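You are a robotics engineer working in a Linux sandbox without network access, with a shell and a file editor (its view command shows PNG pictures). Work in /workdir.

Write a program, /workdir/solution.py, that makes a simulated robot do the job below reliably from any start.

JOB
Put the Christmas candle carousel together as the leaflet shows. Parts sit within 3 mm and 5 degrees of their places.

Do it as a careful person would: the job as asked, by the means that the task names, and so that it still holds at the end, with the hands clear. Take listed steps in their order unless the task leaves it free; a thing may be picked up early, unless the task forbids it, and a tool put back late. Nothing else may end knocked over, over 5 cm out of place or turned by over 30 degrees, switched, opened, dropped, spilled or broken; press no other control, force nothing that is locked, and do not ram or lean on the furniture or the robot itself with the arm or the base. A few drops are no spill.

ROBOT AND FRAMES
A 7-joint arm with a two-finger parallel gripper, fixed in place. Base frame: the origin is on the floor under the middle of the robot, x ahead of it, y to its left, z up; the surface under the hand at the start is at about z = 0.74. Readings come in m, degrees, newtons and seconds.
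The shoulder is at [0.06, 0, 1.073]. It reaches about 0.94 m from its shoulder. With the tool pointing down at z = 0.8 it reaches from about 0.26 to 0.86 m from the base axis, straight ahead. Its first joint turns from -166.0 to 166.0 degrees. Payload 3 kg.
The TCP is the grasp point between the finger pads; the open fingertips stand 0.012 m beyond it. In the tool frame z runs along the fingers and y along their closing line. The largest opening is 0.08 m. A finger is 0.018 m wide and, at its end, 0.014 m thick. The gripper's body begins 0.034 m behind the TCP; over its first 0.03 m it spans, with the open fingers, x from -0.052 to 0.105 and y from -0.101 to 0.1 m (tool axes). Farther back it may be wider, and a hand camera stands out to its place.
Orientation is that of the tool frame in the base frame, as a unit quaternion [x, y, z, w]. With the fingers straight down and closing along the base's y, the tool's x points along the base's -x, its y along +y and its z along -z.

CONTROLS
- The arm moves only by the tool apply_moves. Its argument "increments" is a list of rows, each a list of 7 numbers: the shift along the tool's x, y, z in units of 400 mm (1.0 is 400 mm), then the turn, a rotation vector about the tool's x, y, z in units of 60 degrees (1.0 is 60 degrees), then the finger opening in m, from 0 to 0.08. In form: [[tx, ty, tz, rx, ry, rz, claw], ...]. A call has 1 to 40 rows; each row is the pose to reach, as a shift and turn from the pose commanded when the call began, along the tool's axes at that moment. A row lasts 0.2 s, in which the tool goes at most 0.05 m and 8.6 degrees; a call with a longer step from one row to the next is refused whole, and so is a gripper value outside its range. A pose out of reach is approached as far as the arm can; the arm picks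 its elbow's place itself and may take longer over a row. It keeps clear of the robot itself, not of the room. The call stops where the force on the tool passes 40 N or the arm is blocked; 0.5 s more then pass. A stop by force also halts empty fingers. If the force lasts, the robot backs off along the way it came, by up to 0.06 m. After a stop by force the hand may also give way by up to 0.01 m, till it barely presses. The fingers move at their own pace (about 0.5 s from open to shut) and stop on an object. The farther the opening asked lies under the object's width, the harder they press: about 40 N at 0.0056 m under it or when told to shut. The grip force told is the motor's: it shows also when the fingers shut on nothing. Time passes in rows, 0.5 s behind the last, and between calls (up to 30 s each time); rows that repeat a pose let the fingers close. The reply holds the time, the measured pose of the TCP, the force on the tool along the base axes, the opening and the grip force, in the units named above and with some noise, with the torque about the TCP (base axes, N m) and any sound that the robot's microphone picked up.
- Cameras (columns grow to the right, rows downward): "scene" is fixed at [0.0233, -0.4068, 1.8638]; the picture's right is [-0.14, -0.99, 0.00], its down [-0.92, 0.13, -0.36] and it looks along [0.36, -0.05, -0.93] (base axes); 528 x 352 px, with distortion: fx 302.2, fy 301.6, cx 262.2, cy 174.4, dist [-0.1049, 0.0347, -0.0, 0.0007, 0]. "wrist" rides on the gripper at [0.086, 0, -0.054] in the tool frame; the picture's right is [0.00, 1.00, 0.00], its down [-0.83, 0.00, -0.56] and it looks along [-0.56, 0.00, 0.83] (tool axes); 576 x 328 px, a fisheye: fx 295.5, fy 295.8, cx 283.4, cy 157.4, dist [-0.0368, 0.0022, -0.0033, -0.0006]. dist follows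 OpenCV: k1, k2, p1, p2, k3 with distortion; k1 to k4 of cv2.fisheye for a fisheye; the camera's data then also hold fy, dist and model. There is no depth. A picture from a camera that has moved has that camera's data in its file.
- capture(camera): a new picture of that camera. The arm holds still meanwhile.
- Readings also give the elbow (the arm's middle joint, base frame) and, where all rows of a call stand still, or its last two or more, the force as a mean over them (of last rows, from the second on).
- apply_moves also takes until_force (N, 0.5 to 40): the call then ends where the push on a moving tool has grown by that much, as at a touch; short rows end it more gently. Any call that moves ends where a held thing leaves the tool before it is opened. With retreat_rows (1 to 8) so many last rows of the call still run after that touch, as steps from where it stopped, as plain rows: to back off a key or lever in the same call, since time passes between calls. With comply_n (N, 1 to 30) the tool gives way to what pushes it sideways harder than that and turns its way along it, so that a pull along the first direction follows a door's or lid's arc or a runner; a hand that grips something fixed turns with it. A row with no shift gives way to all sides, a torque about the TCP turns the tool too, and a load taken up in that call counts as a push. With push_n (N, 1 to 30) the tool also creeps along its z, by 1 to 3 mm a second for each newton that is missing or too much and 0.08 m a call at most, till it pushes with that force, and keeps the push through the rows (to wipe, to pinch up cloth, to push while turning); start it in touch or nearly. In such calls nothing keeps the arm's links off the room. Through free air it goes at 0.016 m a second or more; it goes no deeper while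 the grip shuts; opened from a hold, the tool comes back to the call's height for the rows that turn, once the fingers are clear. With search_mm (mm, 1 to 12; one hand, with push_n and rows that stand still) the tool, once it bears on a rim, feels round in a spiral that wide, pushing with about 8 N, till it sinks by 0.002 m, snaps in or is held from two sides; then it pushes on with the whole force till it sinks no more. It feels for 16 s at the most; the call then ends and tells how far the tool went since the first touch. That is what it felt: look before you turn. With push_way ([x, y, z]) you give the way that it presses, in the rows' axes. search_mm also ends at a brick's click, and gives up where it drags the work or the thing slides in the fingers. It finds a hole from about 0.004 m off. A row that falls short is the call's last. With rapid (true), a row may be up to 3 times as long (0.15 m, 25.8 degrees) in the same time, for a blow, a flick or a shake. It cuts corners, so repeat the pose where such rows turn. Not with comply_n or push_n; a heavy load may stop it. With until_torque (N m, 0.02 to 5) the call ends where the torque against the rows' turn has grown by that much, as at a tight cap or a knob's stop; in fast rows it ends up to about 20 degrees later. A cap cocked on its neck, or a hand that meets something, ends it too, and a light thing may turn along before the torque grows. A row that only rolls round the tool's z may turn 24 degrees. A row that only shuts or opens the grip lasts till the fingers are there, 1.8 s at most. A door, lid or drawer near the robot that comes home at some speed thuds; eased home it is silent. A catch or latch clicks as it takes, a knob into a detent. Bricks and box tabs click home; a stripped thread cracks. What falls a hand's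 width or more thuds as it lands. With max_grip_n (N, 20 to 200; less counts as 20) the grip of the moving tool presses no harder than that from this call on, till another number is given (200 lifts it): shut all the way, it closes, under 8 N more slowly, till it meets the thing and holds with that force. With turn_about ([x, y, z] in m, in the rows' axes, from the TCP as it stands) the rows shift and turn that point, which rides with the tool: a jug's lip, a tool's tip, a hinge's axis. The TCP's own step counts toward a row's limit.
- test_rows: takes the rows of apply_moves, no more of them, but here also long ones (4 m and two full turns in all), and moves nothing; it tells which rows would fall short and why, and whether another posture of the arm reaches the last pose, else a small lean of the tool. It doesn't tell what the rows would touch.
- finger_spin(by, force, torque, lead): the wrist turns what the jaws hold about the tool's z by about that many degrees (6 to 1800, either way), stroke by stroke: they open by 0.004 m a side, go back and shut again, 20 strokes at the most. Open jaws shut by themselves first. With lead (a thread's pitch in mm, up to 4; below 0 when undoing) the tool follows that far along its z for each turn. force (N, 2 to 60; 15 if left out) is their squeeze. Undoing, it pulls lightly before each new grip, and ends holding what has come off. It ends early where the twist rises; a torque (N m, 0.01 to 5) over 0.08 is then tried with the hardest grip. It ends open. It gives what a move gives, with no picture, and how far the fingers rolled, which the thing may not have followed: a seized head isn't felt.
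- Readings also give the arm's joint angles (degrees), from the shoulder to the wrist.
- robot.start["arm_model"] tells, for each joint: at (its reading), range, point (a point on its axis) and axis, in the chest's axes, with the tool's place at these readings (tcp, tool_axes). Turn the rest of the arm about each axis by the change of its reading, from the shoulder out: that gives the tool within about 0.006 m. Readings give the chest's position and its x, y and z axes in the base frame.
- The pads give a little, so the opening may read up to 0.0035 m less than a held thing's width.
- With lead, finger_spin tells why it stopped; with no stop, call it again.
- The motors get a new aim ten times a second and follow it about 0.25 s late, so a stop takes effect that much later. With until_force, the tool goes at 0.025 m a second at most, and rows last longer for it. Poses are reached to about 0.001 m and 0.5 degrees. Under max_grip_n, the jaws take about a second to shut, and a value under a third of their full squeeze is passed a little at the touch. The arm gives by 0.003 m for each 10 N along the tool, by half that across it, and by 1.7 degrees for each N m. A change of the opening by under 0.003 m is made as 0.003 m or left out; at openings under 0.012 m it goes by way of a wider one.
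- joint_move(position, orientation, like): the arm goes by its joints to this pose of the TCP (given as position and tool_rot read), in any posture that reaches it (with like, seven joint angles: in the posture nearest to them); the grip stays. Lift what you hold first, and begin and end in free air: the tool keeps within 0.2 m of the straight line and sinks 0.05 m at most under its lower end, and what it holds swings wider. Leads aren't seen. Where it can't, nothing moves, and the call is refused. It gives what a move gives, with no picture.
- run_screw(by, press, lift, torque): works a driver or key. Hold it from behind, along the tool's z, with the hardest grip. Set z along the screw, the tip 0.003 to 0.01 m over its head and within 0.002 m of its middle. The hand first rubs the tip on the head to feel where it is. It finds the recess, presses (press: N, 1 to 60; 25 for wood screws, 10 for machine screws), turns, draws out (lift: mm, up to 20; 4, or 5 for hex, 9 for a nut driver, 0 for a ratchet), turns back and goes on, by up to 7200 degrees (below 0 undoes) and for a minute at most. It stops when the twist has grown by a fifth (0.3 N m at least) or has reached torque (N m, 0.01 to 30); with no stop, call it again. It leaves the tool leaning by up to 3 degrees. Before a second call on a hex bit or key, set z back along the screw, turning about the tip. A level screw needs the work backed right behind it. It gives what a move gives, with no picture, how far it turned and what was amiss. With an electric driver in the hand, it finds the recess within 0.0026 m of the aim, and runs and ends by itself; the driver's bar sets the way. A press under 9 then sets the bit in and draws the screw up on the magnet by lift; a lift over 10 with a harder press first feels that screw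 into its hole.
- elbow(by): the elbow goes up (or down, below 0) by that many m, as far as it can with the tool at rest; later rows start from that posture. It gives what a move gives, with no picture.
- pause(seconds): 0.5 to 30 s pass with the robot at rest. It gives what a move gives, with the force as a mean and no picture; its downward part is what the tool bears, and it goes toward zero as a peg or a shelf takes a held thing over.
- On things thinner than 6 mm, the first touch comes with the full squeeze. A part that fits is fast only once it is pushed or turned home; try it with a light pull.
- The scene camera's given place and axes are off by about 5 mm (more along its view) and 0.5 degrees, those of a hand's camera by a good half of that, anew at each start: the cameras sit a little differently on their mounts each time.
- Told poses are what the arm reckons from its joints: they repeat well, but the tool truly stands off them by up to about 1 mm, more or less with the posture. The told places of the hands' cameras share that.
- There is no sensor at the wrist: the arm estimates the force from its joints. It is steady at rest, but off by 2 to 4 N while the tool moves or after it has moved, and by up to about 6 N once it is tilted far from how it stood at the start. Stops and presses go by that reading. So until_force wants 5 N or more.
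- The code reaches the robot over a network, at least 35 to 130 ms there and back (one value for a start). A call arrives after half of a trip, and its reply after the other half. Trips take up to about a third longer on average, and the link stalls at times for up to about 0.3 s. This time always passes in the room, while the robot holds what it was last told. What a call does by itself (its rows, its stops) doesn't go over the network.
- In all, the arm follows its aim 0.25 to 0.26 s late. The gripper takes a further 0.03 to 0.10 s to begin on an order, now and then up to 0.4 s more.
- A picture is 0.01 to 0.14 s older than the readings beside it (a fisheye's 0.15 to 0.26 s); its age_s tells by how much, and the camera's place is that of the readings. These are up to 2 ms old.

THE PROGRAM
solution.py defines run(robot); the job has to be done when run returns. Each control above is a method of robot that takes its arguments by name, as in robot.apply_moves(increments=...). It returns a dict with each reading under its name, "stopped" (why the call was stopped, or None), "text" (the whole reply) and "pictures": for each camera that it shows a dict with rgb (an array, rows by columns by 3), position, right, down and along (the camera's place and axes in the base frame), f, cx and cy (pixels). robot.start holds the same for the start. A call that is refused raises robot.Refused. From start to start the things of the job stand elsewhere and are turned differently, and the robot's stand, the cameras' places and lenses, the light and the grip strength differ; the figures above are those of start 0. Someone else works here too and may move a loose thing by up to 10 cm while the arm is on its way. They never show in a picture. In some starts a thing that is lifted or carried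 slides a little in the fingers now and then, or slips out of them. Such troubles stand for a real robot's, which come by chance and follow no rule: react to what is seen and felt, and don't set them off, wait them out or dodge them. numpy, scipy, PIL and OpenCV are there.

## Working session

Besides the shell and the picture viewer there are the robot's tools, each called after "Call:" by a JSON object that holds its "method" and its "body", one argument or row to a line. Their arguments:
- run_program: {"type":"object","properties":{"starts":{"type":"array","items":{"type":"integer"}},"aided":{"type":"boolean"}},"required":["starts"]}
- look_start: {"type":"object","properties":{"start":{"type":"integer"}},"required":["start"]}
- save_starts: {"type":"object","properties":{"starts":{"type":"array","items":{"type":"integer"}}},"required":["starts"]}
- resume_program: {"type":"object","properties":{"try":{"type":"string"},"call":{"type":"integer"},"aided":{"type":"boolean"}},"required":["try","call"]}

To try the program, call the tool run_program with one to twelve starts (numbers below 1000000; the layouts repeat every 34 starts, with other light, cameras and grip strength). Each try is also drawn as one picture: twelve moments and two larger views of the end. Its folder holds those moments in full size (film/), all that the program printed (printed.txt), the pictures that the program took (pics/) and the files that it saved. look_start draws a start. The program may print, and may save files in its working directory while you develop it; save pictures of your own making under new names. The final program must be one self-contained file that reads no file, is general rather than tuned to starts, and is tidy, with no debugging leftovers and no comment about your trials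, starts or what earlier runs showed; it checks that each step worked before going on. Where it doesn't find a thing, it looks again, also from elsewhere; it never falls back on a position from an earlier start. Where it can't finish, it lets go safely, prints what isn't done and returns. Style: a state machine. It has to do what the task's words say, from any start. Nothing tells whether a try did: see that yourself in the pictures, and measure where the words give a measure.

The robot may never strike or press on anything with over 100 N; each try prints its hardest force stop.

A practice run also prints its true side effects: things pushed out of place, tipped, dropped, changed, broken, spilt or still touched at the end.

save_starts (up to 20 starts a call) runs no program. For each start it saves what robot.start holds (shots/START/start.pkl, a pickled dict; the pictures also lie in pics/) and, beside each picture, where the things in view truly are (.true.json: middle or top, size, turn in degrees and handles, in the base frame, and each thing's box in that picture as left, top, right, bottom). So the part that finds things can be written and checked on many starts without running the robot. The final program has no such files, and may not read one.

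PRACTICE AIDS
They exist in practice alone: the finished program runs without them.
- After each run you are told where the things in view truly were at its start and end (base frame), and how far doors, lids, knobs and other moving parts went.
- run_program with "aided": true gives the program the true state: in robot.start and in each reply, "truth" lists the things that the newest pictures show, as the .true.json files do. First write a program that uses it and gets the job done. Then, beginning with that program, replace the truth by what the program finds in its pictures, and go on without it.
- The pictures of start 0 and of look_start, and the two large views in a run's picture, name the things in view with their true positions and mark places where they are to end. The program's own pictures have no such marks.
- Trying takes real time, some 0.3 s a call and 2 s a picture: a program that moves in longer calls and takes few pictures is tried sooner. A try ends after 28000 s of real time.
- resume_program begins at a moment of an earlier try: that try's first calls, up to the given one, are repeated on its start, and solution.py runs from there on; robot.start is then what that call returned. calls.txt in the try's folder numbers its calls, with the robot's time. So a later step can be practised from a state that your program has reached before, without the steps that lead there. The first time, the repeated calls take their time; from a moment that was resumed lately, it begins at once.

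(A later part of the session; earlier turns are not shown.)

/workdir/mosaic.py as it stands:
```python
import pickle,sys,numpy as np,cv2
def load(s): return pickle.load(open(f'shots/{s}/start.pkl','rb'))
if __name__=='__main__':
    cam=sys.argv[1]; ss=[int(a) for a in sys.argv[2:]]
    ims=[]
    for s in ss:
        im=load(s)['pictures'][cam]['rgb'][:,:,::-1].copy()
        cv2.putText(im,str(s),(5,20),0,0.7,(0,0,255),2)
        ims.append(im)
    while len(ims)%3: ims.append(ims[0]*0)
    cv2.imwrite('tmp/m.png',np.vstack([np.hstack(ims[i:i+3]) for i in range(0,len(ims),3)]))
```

View /workdir/tmp/m1.png

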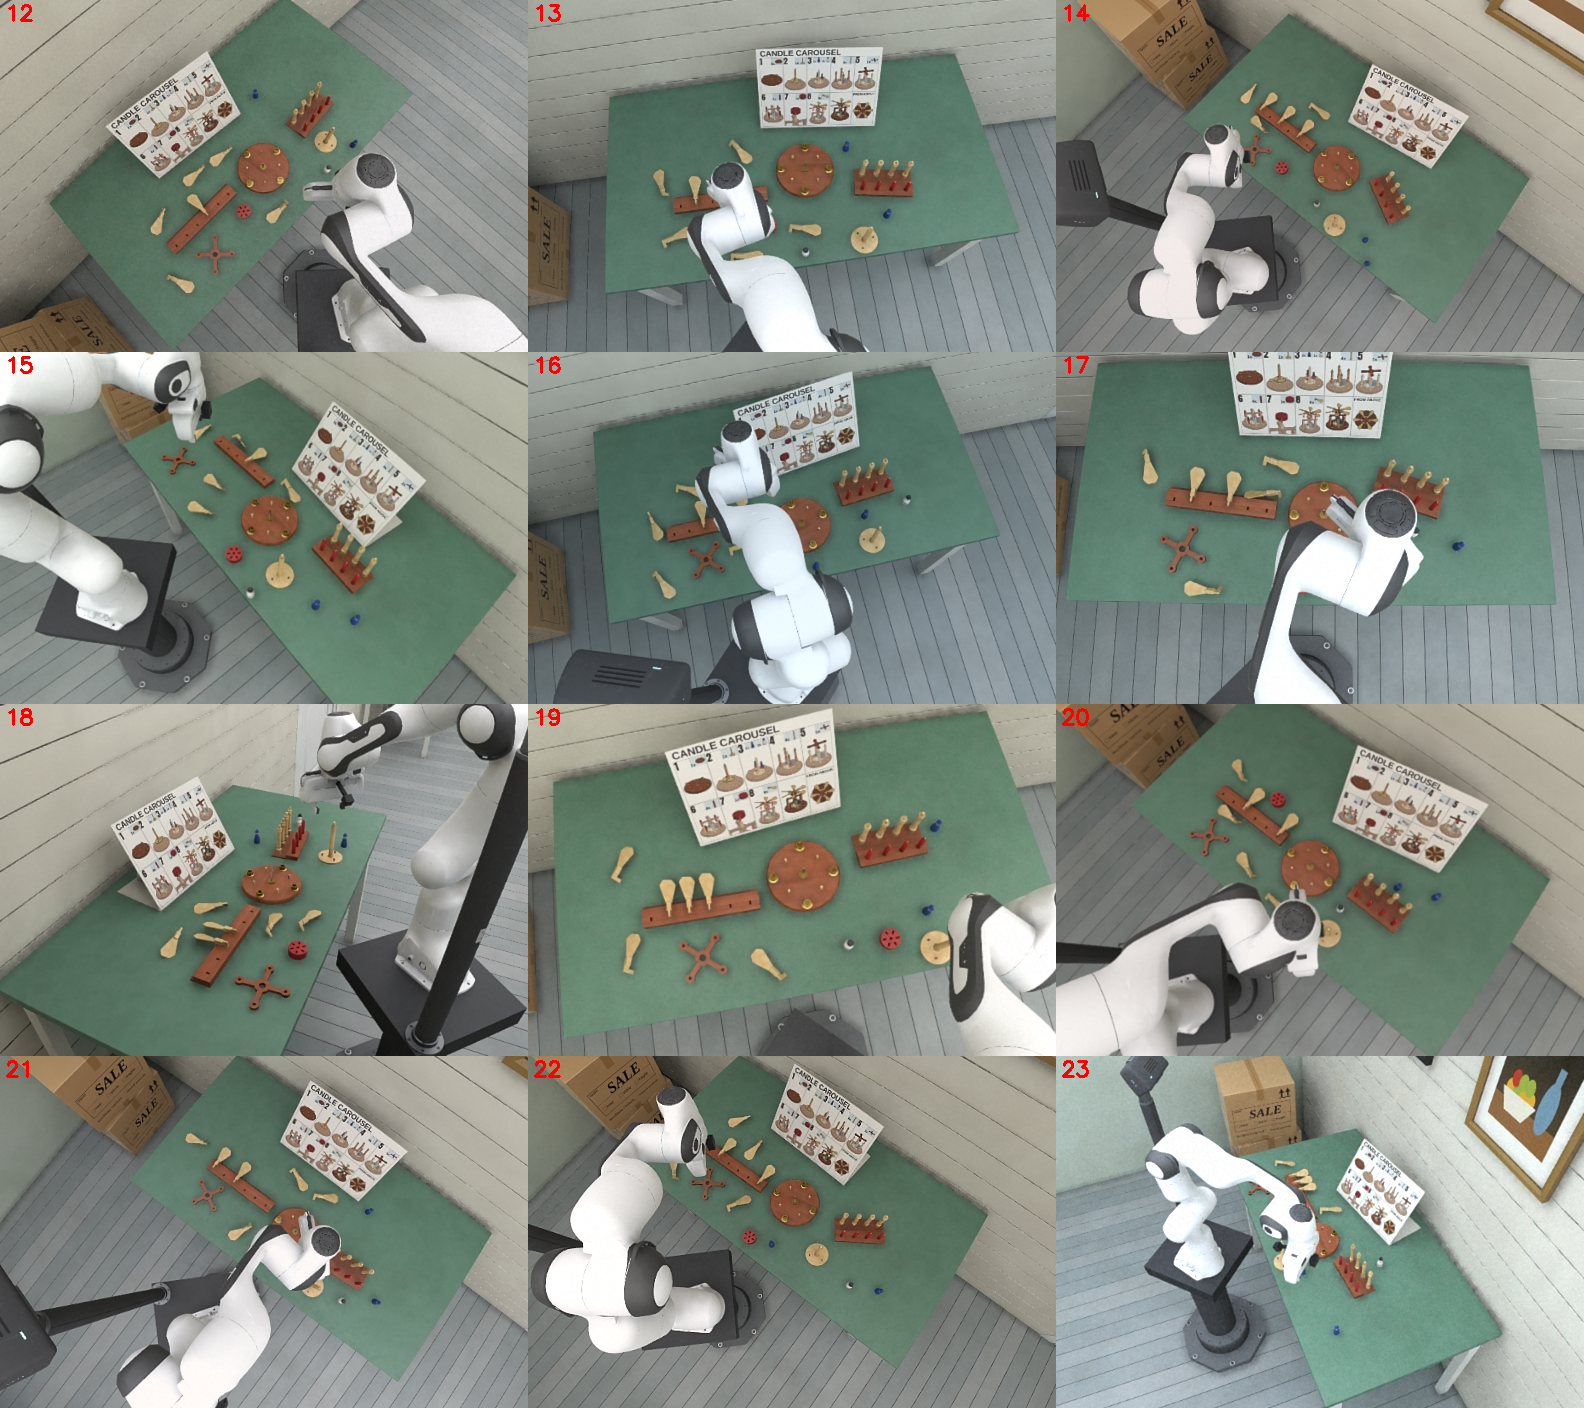

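View /workdir/tmp/m.png

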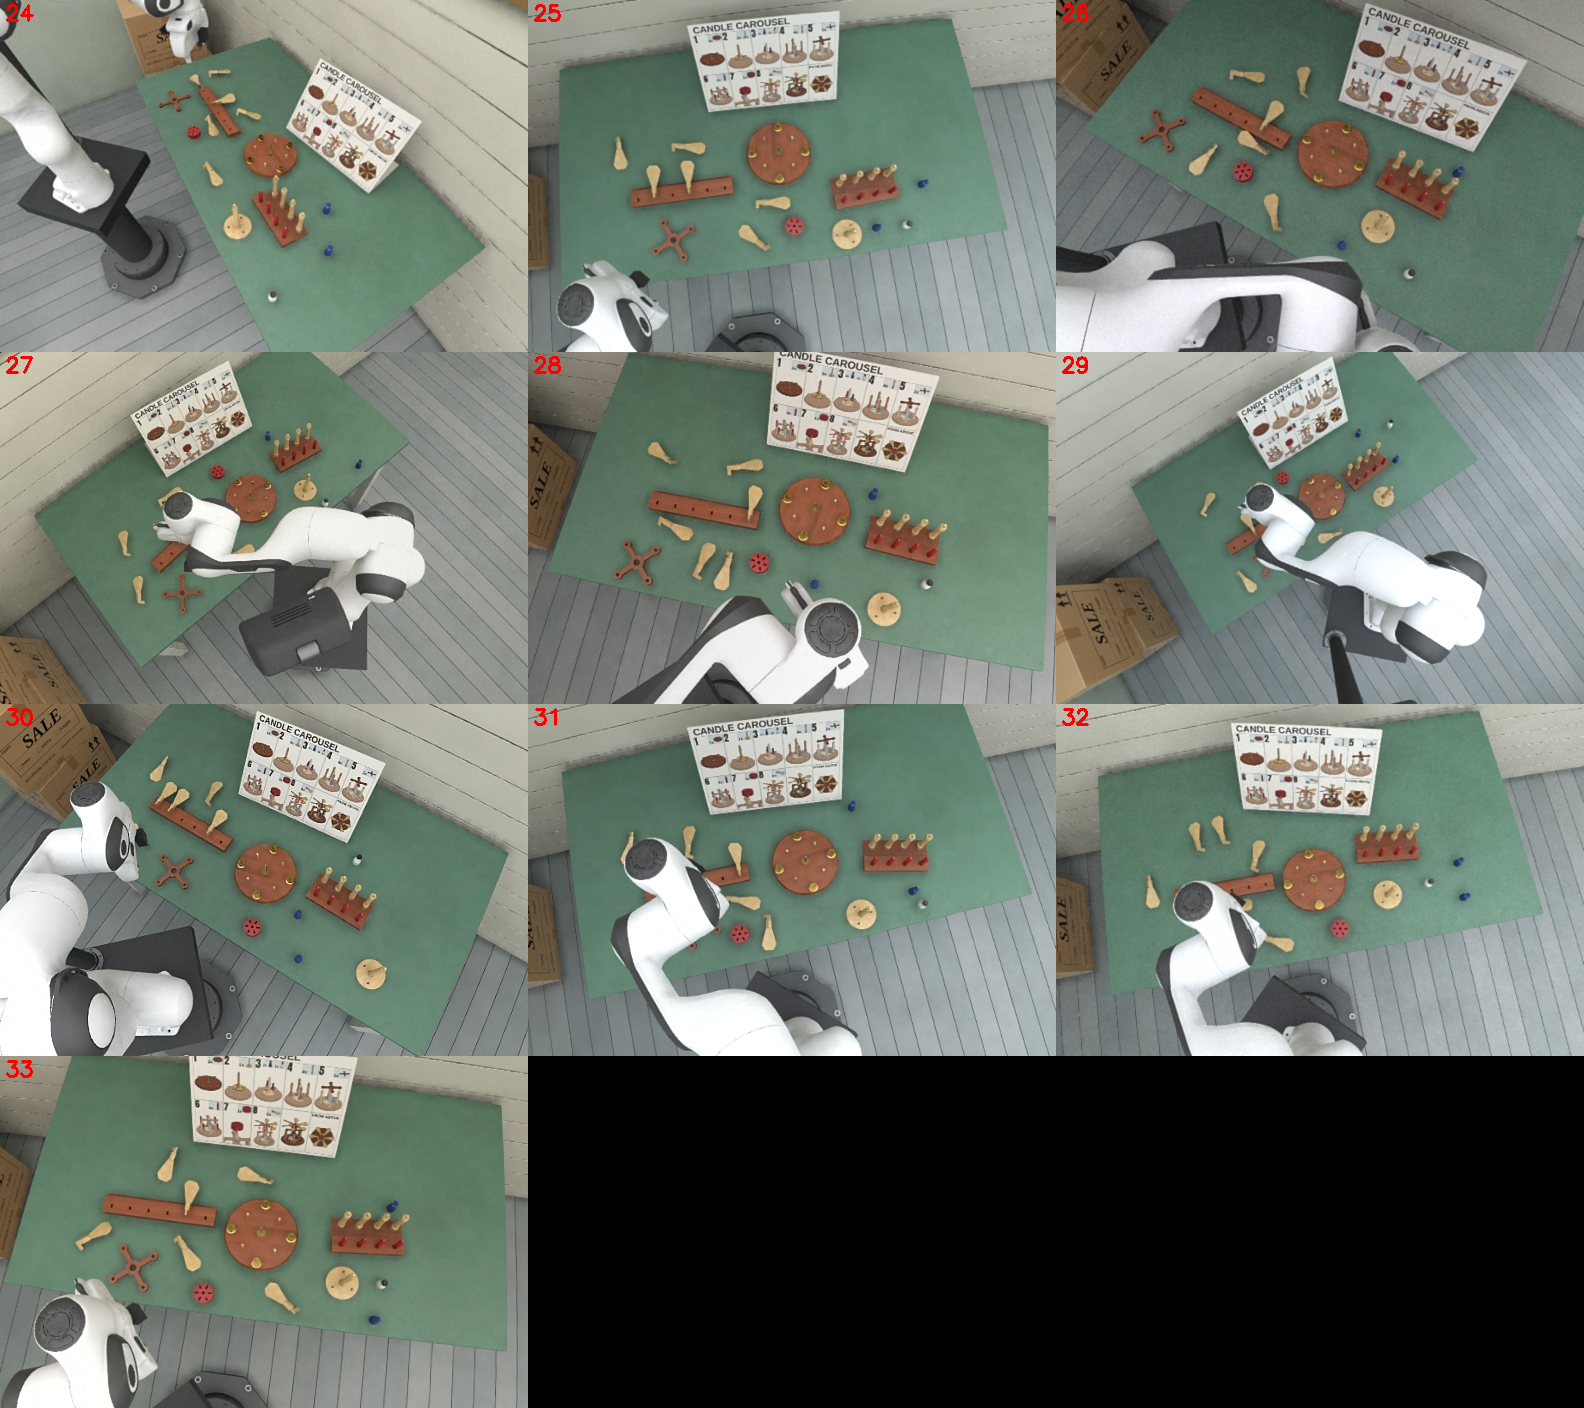

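```bash
cd /workdir; cat > geo.py <<'E'
import numpy as np, cv2, json
from scipy.spatial.transform import Rotation as Rot
class Cam:
    def __init__(s,p):
        s.pos=np.array(p['position'],float); s.R=np.array([p['right'],p['down'],p['along']],float).T
        s.fx=p['f']; s.fy=p.get('fy',p['f']); s.cx=p['cx']; s.cy=p['cy']; s.dist=np.array(p.get('dist',[0]*5),float); s.fish=p.get('model')=='fisheye'
        s.K=np.array([[s.fx,0,s.cx],[0,s.fy,s.cy],[0,0,1.]]); s.rgb=p.get('rgb')
    def proj(s,P):
        P=np.asarray(P,float); c=(P-s.pos)@s.R
        x,y,z=c[...,0],c[...,1],c[...,2]; k=s.dist
        if s.fish:
            r=np.hypot(x,y)+1e-12; t=np.arctan2(r,z); t2=t*t
            d=t*(1+t2*(k[0]+t2*(k[1]+t2*(k[2]+t2*k[3]))))/r
            return np.stack([s.fx*x*d+s.cx,s.fy*y*d+s.cy],-1)
        x=x/z;y=y/z;r2=x*x+y*y;f=1+r2*(k[0]+r2*(k[1]+r2*k[4]))
        return np.stack([s.fx*(x*f+2*k[2]*x*y+k[3]*(r2+2*x*x))+s.cx,s.fy*(y*f+k[2]*(r2+2*y*y)+2*k[3]*x*y)+s.cy],-1)
    def ray(s,uv):
        uv=np.asarray(uv,float); sh=uv.shape[:-1]; u=uv.reshape(-1,1,2)
        n=(cv2.fisheye.undistortPoints(u,s.K,s.dist) if s.fish else cv2.undistortPoints(u,s.K,s.dist)).reshape(-1,2)
        d=np.c_[n,np.ones(len(n))]; d/=np.linalg.norm(d,axis=1)[:,None]
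        return (d@s.R.T).reshape(sh+(3,))
    def onz(s,uv,z):
        d=s.ray(uv); return s.pos+d*((z-s.pos[2])/d[...,2:3])
def loadpic(path):
    p=json.load(open(path[:-4]+'.json')); p['rgb']=cv2.imread(path)[:,:,::-1].copy(); return p
E
python3 -c "
from geo import *
from mosaic import load
c=Cam(load(0)['pictures']['scene'])
a=c.onz([[276,148],[370,202]],0.74); print(a,np.linalg.norm(a[0]-a[1]))
for z in [0.85,0.88,0.9,0.92,0.95]:
    b=c.onz([[304,79],[407,149]],z); print(z,b,np.linalg.norm(b[0]-b[1]))
print(c.onz([[213,36],[474,196],[103,140]],0.74))
import json
for s in range(34):
    d=json.load(open(f'shots/{s}/pics/000_scene.true.json'))['things']
    r=lambda n:[round(float(np.hypot(t['centre'][0]-0.06,t['centre'][1])),2) for t in d if n in t['name']]
    b=[t for t in d if 'base' in t['name']][0]
    print(s,b['centre'],b['size'],r('base'),r('turn'),r('figure'),r('post'),r('cross'),r('hub'),r('vane'),[(t['tilt'],t['centre'][2]) for t in d if 'vane' in t['name']],len(d),set(t['name'] for t in d if 'fig' in t['name']))
"
```

```text
[[ 0.56240477 -0.54306917  0.74      ]
 [ 0.27935093 -0.86919661  0.74      ]] 0.4318316514416328
0.85 [[ 0.80925356 -0.696991    0.85      ]
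 [ 0.43572365 -1.0244406   0.85      ]] 0.49673718431777425
0.88 [[ 0.78599591 -0.68840378  0.88      ]
 [ 0.42351936 -1.0061636   0.88      ]] 0.48203791865439566
0.9 [[ 0.77049081 -0.68267896  0.9       ]
 [ 0.41538317 -0.99397894  0.9       ]] 0.4722384082121433
0.92 [[ 0.75498571 -0.67695414  0.92      ]
 [ 0.40724697 -0.98179428  0.92      ]] 0.46243889776989094
0.95 [[ 0.73172806 -0.66836691  0.95      ]
 [ 0.39504268 -0.96351728  0.95      ]] 0.4477396321065123
[[ 1.22600829 -0.33335163  0.74      ]
 [ 0.23720657 -1.30695243  0.74      ]
 [ 0.71120218  0.1862049   0.74      ]]
0 [0.402, -0.488, 0.777] [0.204, 0.204, 0.075] [0.6] [0.78] [0.62, 0.82, 0.55] [0.68, 0.7, 0.72, 0.75] [0.49] [0.43] [0.67] [(39, 0.747)] 16 {'snowman figure', 'carol singer figure'}
1 [0.351, 0.281, 0.777] [0.204, 0.204, 0.075] [0.4] [0.67] [0.73, 0.49, 0.44] [0.62, 0.63, 0.65, 0.67] [0.61] [0.53] [0.47] [(39, 0.747)] 16 {'snowman figure', 'carol singer figure'}
2 [0.38, 0.381, 0.777] [0.204, 0.204, 0.075] [0.5] [0.67] [0.35, 0.43, 0.6] [0.52, 0.54, 0.56, 0.59] [0.46] [0.7] [0.72] [(20, 0.758)] 16 {'snowman figure', 'carol singer figure'}
3 [0.413, 0.346, 0.777] [0.204, 0.204, 0.075] [0.49] [0.31] [0.46, 0.49, 0.65] [0.6, 0.62, 0.64, 0.66] [0.5] [0.45] [0.59] [(39, 0.747)] 16 {'snowman figure', 'carol singer figure'}
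4 [0.53, 0.446, 0.777] [0.204, 0.204, 0.075] [0.65] [0.54] [0.7, 0.6, 0.78] [0.8, 0.8, 0.81, 0.82] [0.66] [0.62] [0.5] [(39, 0.747)] 16 {'snowman figure', 'carol singer figure'}
5 [0.446, 0.31, 0.777] [0.204, 0.204, 0.075] [0.5] [0.47] [0.55, 0.77, 0.61] [0.66, 0.68, 0.71, 0.74] [0.48] [0.65] [0.6] [(52, 0.749)] 16 {'snowman figure', 'carol singer figure'}
6 [0.537, 0.307, 0.777] [0.204, 0.204, 0.075] [0.57] [0.38] [0.56, 0.55, 0.84] [0.74, 0.76, 0.79, 0.82] [0.51] [0.37] [0.54] [(39, 0.747)] 16 {'snowman figure', 'carol singer figure'}
7 [0.605, 0.376, 0.777] [0.204, 0.204, 0.075] [0.66] [0.5] [0.82, 0.66, 0.85] [0.73, 0.75, 0.77, 0.79] [0.56] [0.57] [0.78] [(4, 0.762)] 16 {'snowman figure', 'carol singer figure'}
8 [0.49, -0.019, 0.777] [0.204, 0.204, 0.075] [0.43] [0.42] [0.65, 0.48, 0.6] [0.61, 0.62, 0.64, 0.65] [0.46] [0.28] [0.73] [(39, 0.747)] 16 {'snowman figure', 'carol singer figure'}
9 [0.324, -0.463, 0.777] [0.204, 0.204, 0.075] [0.53] [0.35] [0.51, 0.65, 0.69] [0.59, 0.62, 0.65, 0.68] [0.36] [0.3] [0.51] [(39, 0.747)] 16 {'snowman figure', 'carol singer figure'}
10 [0.541, -0.098, 0.777] [0.204, 0.204, 0.075] [0.49] [0.56] [0.41, 0.48, 0.78] [0.73, 0.74, 0.74, 0.76] [0.43] [0.54] [0.77] [(39, 0.747)] 16 {'snowman figure', 'carol singer figure'}
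11 [0.487, 0.339, 0.777] [0.204, 0.204, 0.075] [0.55] [0.5] [0.37, 0.44, 0.59] [0.73, 0.75, 0.76, 0.78] [0.51] [0.47] [0.78] [(39, 0.747)] 16 {'snowman figure', 'carol singer figure'}
12 [0.557, 0.332, 0.777] [0.204, 0.204, 0.075] [0.6] [0.61] [0.49, 0.59, 0.89] [0.72, 0.75, 0.78, 0.81] [0.54] [0.52] [0.65] [(39, 0.747)] 16 {'snowman figure', 'carol singer figure'}
13 [0.589, 0.367, 0.777] [0.204, 0.204, 0.075] [0.64] [0.45] [0.35, 0.56, 0.75] [0.66, 0.68, 0.7, 0.72] [0.5] [0.45] [0.76] [(39, 0.747)] 16 {'snowman figure', 'carol singer figure'}
14 [0.462, 0.388, 0.777] [0.204, 0.204, 0.075] [0.56] [0.39] [0.39, 0.48, 0.49] [0.69, 0.68, 0.68, 0.68] [0.51] [0.45] [0.74] [(4, 0.762)] 16 {'snowman figure', 'carol singer figure'}
15 [0.484, 0.343, 0.777] [0.204, 0.204, 0.075] [0.55] [0.49] [0.39, 0.59, 0.71] [0.71, 0.72, 0.74, 0.77] [0.59] [0.37] [0.76] [(88, 0.753)] 16 {'snowman figure', 'carol singer figure'}
16 [0.458, 0.231, 0.777] [0.204, 0.204, 0.075] [0.46] [0.48] [0.68, 0.55, 0.32] [0.63, 0.66, 0.69, 0.73] [0.46] [0.27] [0.52] [(39, 0.747)] 16 {'snowman figure', 'carol singer figure'}
17 [0.482, 0.36, 0.777] [0.204, 0.204, 0.075] [0.55] [0.48] [0.59, 0.4, 0.63] [0.71, 0.72, 0.72, 0.73] [0.58] [0.36] [0.85] [(39, 0.747)] 16 {'snowman figure', 'carol singer figure'}
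18 [0.506, 0.28, 0.777] [0.204, 0.204, 0.075] [0.53] [0.53] [0.79, 0.59, 0.76] [0.64, 0.67, 0.71, 0.74] [0.47] [0.35] [0.71] [(39, 0.747)] 16 {'snowman figure', 'carol singer figure'}
19 [0.469, 0.397, 0.777] [0.204, 0.204, 0.075] [0.57] [0.45] [0.37, 0.76, 0.52] [0.67, 0.69, 0.71, 0.73] [0.5] [0.41] [0.65] [(39, 0.747)] 16 {'snowman figure', 'carol singer figure'}
20 [0.484, 0.414, 0.777] [0.204, 0.204, 0.075] [0.59] [0.5] [0.57, 0.78, 0.88] [0.7, 0.71, 0.73, 0.75] [0.57] [0.76] [0.85] [(39, 0.747)] 16 {'snowman figure', 'carol singer figure'}
21 [0.414, 0.343, 0.777] [0.204, 0.204, 0.075] [0.49] [0.41] [0.5, 0.63, 0.77] [0.55, 0.57, 0.59, 0.62] [0.55] [0.34] [0.7] [(4, 0.762)] 16 {'snowman figure', 'carol singer figure'}
22 [0.451, 0.373, 0.777] [0.204, 0.204, 0.075] [0.54] [0.47] [0.55, 0.35, 0.66] [0.62, 0.66, 0.71, 0.75] [0.51] [0.32] [0.83] [(39, 0.747)] 16 {'snowman figure', 'carol singer figure'}
23 [0.449, 0.307, 0.777] [0.204, 0.204, 0.075] [0.5] [0.34] [0.75, 0.42, 0.64] [0.63, 0.65, 0.68, 0.71] [0.51] [] [0.66, 0.64] [(4, 0.762), (4, 0.762)] 16 {'snowman figure', 'carol singer figure'}
24 [0.639, 0.321, 0.777] [0.204, 0.204, 0.075] [0.66] [0.55] [0.74, 0.83, 0.85] [0.66, 0.68, 0.71, 0.75] [0.52] [0.43] [0.68] [(39, 0.747)] 16 {'snowman figure', 'carol singer figure'}
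25 [0.713, 0.403, 0.777] [0.204, 0.204, 0.075] [0.77] [0.58] [0.71, 0.64, 0.84] [0.71, 0.74, 0.77, 0.8] [0.55] [0.55] [0.89] [(39, 0.747)] 16 {'snowman figure', 'carol singer figure'}
26 [0.523, 0.319, 0.777] [0.204, 0.204, 0.075] [0.56] [0.53] [0.57, 0.81, 0.42] [0.66, 0.69, 0.71, 0.74] [0.52] [0.39] [0.69] [(39, 0.747)] 16 {'snowman figure', 'carol singer figure'}
27 [0.419, 0.332, 0.777] [0.204, 0.204, 0.075] [0.49] [0.43] [0.36, 0.7, 0.55] [0.61, 0.62, 0.64, 0.66] [0.55] [0.66] [0.81] [(39, 0.747)] 16 {'snowman figure', 'carol singer figure'}
28 [0.659, 0.356, 0.777] [0.204, 0.204, 0.075] [0.7] [0.6] [0.73, 0.51, 0.82] [0.76, 0.78, 0.81, 0.84] [0.52] [0.5] [0.48] [(39, 0.747)] 16 {'snowman figure', 'carol singer figure'}
29 [0.413, 0.346, 0.777] [0.204, 0.204, 0.075] [0.49] [0.42] [0.76, 0.71, 0.59] [0.54, 0.56, 0.58, 0.61] [0.51] [0.66] [0.85] [(39, 0.747)] 16 {'snowman figure', 'carol singer figure'}
30 [0.431, 0.331, 0.777] [0.204, 0.204, 0.075] [0.5] [0.61] [0.74, 0.41, 0.47] [0.61, 0.62, 0.65, 0.67] [0.41] [0.33] [0.7] [(4, 0.762)] 16 {'snowman figure', 'carol singer figure'}
31 [0.517, 0.266, 0.777] [0.204, 0.204, 0.075] [0.53] [0.41] [0.54, 0.73, 0.56] [0.62, 0.64, 0.66, 0.69] [0.46] [0.36] [0.79] [(39, 0.747)] 16 {'snowman figure', 'carol singer figure'}
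32 [0.481, 0.282, 0.777] [0.204, 0.204, 0.075] [0.51] [0.52] [0.62, 0.73, 0.66] [0.66, 0.68, 0.7, 0.72] [0.42] [0.36] [0.48] [(39, 0.747)] 16 {'snowman figure', 'carol singer figure'}
33 [0.548, 0.411, 0.777] [0.204, 0.204, 0.075] [0.64] [0.61] [0.67, 0.58, 0.87] [0.74, 0.77, 0.79, 0.82] [0.57] [0.46] [0.57] [(39, 0.747)] 16 {'snowman figure', 'carol singer figure'}
```

```bash
cd /workdir; cat > devlib.py <<'E'
import numpy as np, cv2, json, time, os, sys, pickle
from scipy.spatial.transform import Rotation as Rot
CAM_P=np.array([0.086,0,-0.054]); CAM_A=np.array([-0.562,0,0.827])
def unit(v): v=np.asarray(v,float); return v/np.linalg.norm(v)
def down(az,tilt=0):
    """camera looks toward azimuth az; tilt>0 swings fingers toward az"""
    R0=np.array([[-1,0,0],[0,1,0],[0,0,-1.]]).T
    return Rot.from_euler('z',az,degrees=True).as_matrix()@Rot.from_euler('y',-tilt,degrees=True).as_matrix()@R0
class Arm:
    def __init__(s,robot):
        s.r=robot; s.last=robot.start; s.sync(); s.claw=0.08 if robot.start['width']>0.075 else 0.0
    def sync(s):
        s.p=np.array(s.last['position']); s.R=Rot.from_quat(s.last['tool_rot']).as_matrix()
    def go(s,p,R=None,claw=None,v=0.04,w=7.,hold=0,**kw):
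        R=s.R if R is None else R; p=np.asarray(p,float)
        if claw is not None: s.claw=claw
        d=s.R.T@(p-s.p); rv=Rot.from_matrix(s.R.T@R).as_rotvec(degrees=True)
        n=int(max(1,np.ceil(np.linalg.norm(d)/v),np.ceil(np.linalg.norm(rv)/w))); n=min(n,40-hold)
        rows=[list(map(float,np.r_[d*i/n/0.4,rv*i/n/60,s.claw])) for i in list(range(1,n+1))+[n]*hold]
        s.last=s.r.apply_moves(increments=rows,**kw); s.p=p; s.R=R
        e=np.array(s.last['position'])-p; er=Rot.from_matrix(Rot.from_quat(s.last['tool_rot']).as_matrix()@R.T).as_rotvec(degrees=True)
        print('go',p.round(4),'err',(e*1000).round(1),er.round(2),'F',s.last['contact_force'],'w',s.last['width'],'g',s.last['grasp_force'],'t',s.last['time'],s.last['joint angles'],s.last['stopped'])
        if s.last['stopped'] or np.linalg.norm(e)>0.004: print(s.last['text']); s.sync()
        return s.last
    def look(s,target,dist,az,el,snap=True):
        R=down(az,90-el-34.2); a=R@CAM_A
        p=np.asarray(target)-a*dist-R@CAM_P
        s.go(p,R,hold=1)
        if snap: return s.r.capture(camera='wrist')
E
cat > ex.py <<'E'
def run(robot):
    print(os.getcwd(), os.listdir('.'), [a for a in dir(robot) if not a.startswith('_')])
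    a=Arm(robot)
    t=time.time()
    r=a.go(a.p+[0,0,0.08]); print(r['text'], list(r.keys()), list(r['pictures'].keys()), time.time()-t)
    L=np.array([0.485,-0.755,0.86])
    t=time.time()
    r=a.look(L,0.36,-45,40); print(r['text'], list(r.keys()), time.time()-t)
    robot.capture(camera='scene')
    a.look(L,0.27,-45,35)
E
cat devlib.py ex.py > solution.py
```

```text
(no output)
```

Call:
{"method": "run_program", "body": {
  "starts": [0],
  "aided": true
}}

```text
start 0: the program ran to its end; ended at 6 s after 6 calls; force stops 0; side effects: none; picture: runs/004_start0/film.png
truly, at the start (base frame, m): carousel base middle [0.402, -0.488, 0.777], turned 25.0 degrees; carousel turntable middle [0.094, -0.784, 0.814], turned -127.0 degrees; snowman figure middle [0.095, -0.615, 0.766], turned 5.0 degrees; carol singer figure middle [0.263, -0.793, 0.769], turned 83.0 degrees; carol singer figure middle [0.202, -0.527, 0.769], turned -59.0 degrees; carousel post middle [0.296, -0.635, 0.805], turned -138.0 degrees; small candle middle [0.258, -0.593, 0.782], turned -138.0 degrees; carousel post middle [0.259, -0.668, 0.805], turned -138.0 degrees; small candle middle [0.221, -0.627, 0.782], turned -138.0 degrees; carousel post middle [0.222, -0.702, 0.805], turned -138.0 degrees; small candle middle [0.184, -0.66, 0.782], turned -138.0 degrees; carousel post middle [0.185, -0.735, 0.805], turned -138.0 degrees; small candle middle [0.147, -0.694, 0.782], turned -138.0 degrees; carousel cross middle [0.541, -0.11, 0.745], turned 21.0 degrees; fan hub middle [0.438, -0.213, 0.751], turned -120.0 degrees; fan vane middle [0.73, -0.041, 0.747], turned -85.0 degrees
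truly, at the end (base frame, m): carousel base middle [0.402, -0.488, 0.777], turned 25.0 degrees; carousel turntable middle [0.094, -0.784, 0.814], turned -127.0 degrees; snowman figure middle [0.095, -0.615, 0.766], turned 5.0 degrees; carol singer figure middle [0.263, -0.793, 0.769], turned 83.0 degrees; carol singer figure middle [0.202, -0.527, 0.769], turned -59.0 degrees; carousel post middle [0.296, -0.635, 0.805], turned -138.0 degrees; small candle middle [0.258, -0.593, 0.782], turned -138.0 degrees; carousel post middle [0.259, -0.668, 0.805], turned -138.0 degrees; small candle middle [0.221, -0.627, 0.782], turned -138.0 degrees; carousel post middle [0.222, -0.702, 0.805], turned -138.0 degrees; small candle middle [0.184, -0.66, 0.782], turned -138.0 degrees; carousel post middle [0.185, -0.735, 0.805], turned -138.0 degrees; small candle middle [0.147, -0.694, 0.782], turned -138.0 degrees; fan hub middle [0.438, -0.213, 0.751], turned -120.0 degrees; fan vane middle [0.73, -0.041, 0.747], turned -85.0 degrees; fan vane middle [0.855, -0.287, 0.747], turned 41.0 degrees
/workdir/runs/004_start0 ['.link', 'solution.py', 'printed.txt', 'pics'] ['Refused', 'start']
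go [ 0.4164 -0.2485  1.0814] err [-0.5 -0.1  0.3] [0. 0. 0.] F [0.0, 0.6, -1.0] w 0.08 g 0.0 t 1.2 [9.9, -27.0, -41.0, 137.7, -19.2, 64.6, -19.3] None
time: 1.2
position: [0.4159, -0.2486, 1.0817]
tool_rot: [0.0, 1.0, 0.0, 0.0]
contact_force: [0.0, 0.6, -1.0]
moment: [-0.17, -0.02, 0.03]
width: 0.08
grasp_force: 0.0
joint angles: [9.9, -27.0, -41.0, 137.7, -19.2, 64.6, -19.3]
elbow: [-0.0171, -0.0679, 1.3831]
joints allow a turn about the tool's z of: [150.0, -220.0]
chest position: [0.0, -0.0, 1.0729]
chest axes: [[1.0, 0.0, 0.0], [0.0, 1.0, 0.0], [0.0, 0.0, 1.0]] ['stopped', 'text', 'time', 'position', 'tool_rot', 'contact_force', 'moment', 'width', 'grasp_force', 'joint angles', 'elbow', "joints allow a turn about the tool's z of", 'chest position', 'chest axes', 'truth', 'pictures'] [] 0.6799740791320801
go [ 0.3589 -0.6289  1.0628] err [ 0.2  0.  -0.7] [0.08 0.1  0.26] F [0.9, -1.1, -1.4] w 0.08 g 0.2 t 4.1 [-19.1, 30.2, -55.9, 96.7, 38.2, 55.6, -42.6] None
taken ['stopped', 'text', 'taken', 'truth', 'pictures'] 2.3366634845733643
go [ 0.399  -0.669   0.9949] err [-0.  -0.4 -0.2] [0.04 0.09 0.05] F [-0.3, 0.4, -1.8] w 0.08 g 0.1 t 5.7 [-26.6, 41.3, -47.7, 89.7, 49.5, 48.4, -46.5] None
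```

```bash
cd /workdir; ls -R runs/004_start0; cat runs/004_start0/calls.txt; cat > up.py <<'E'
import sys,cv2,numpy as np
# up.py out scale cols files[:x0,y0,x1,y1]
out,sc,cols=sys.argv[1],float(sys.argv[2]),int(sys.argv[3]); ims=[]
for f in sys.argv[4:]:
    c=None
    if ':' in f: f,c=f.split(':'); c=list(map(int,c.split(',')))
    im=cv2.imread(f)
    if c: im=im[c[1]:c[3],c[0]:c[2]]
    im=cv2.resize(im,None,fx=sc,fy=sc,interpolation=cv2.INTER_CUBIC if sc>1 else cv2.INTER_AREA)
    cv2.putText(im,f.split('/')[-1][:-4],(3,14),0,0.45,(0,255,255),1); ims.append(im)
h=max(i.shape[0] for i in ims); w=max(i.shape[1] for i in ims)
ims=[np.pad(i,((0,h-i.shape[0]),(0,w-i.shape[1]),(0,0))) for i in ims]
while len(ims)%cols: ims.append(ims[0]*0)
cv2.imwrite(out,np.vstack([np.hstack(ims[i:i+cols]) for i in range(0,len(ims),cols)]))
E
python3 up.py tmp/a.png 2.5 1 runs/004_start0/pics/00[2-9]_wrist.png
```

```text
runs/004_start0:
calls.txt
film
film.png
pics
printed.txt
solution.py

runs/004_start0/film:
00_0s.png
01_0s.png
02_0s.png
03_4s.png
04_4s.png
05_4s.png
06_4s.png
07_4s.png
08_4s.png
09_6s.png
10_6s.png
11_6s.png

runs/004_start0/pics:
000_scene.json
000_scene.png
000_wrist.json
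000_wrist.png
003_wrist.json
003_wrist.png
004_scene.json
004_scene.png
006_wrist.json
006_wrist.png
1 1.2 s apply_moves
2 4.1 s apply_moves
3 4.2 s capture
4 4.3 s capture
5 5.7 s apply_moves
6 5.7 s capture
```

View /workdir/tmp/a.png

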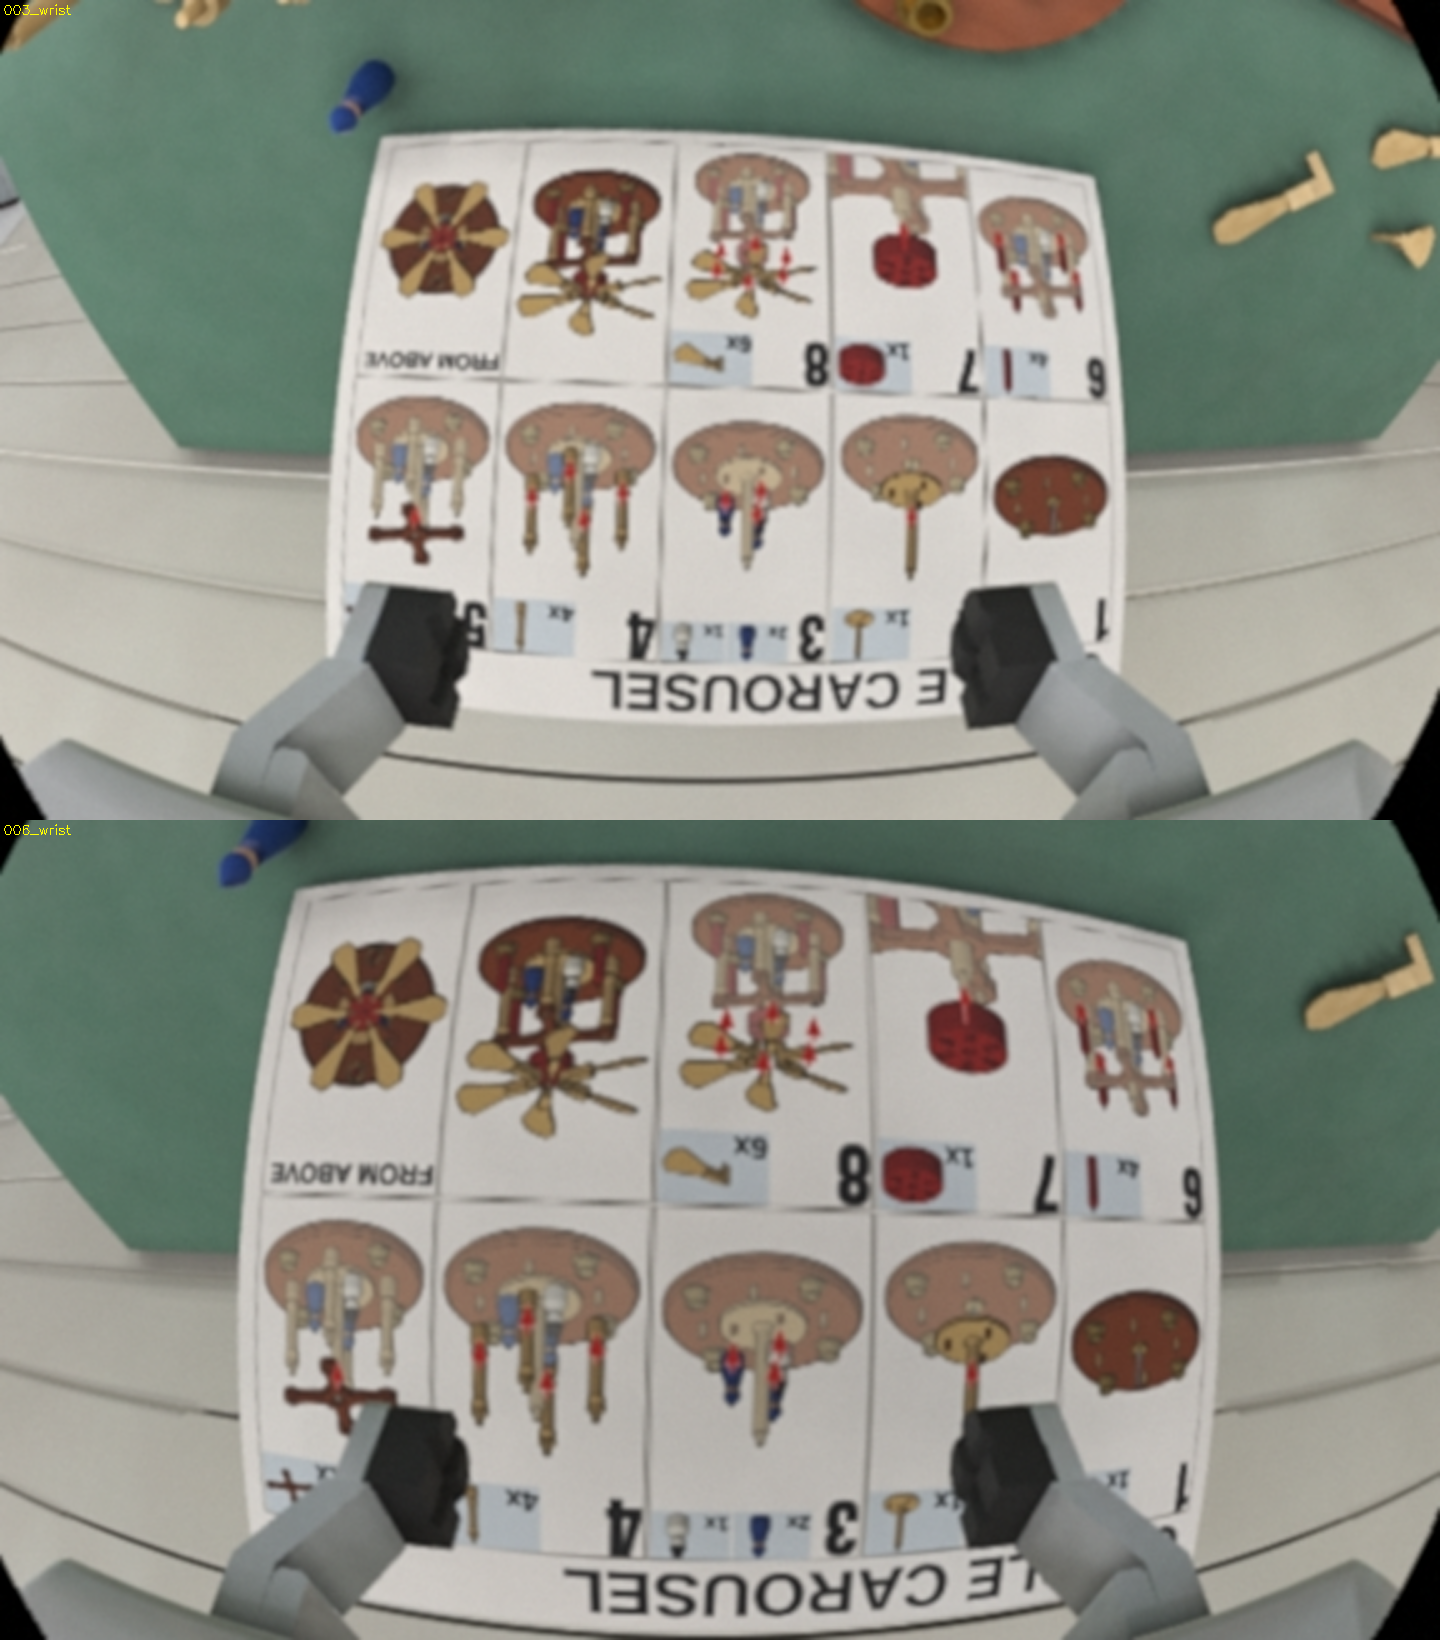

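View /workdir/runs/004_start0/film.png

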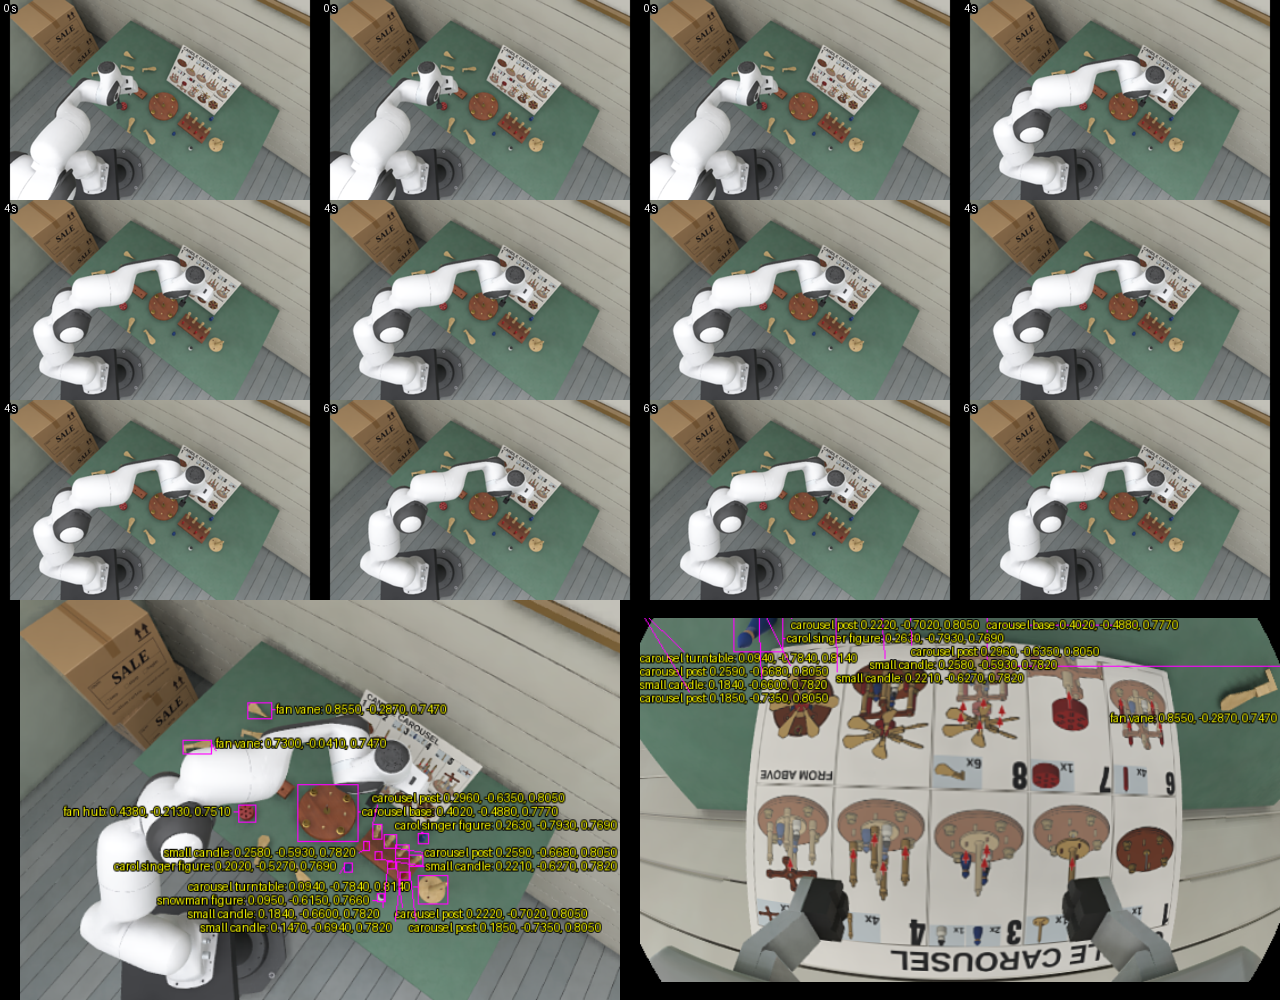

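```bash
cd /workdir; python3 mosaic.py wrist 2 4 6 7 9 11 13 16 17 20 21 22 23 26 27
```

```text
(no output)
```

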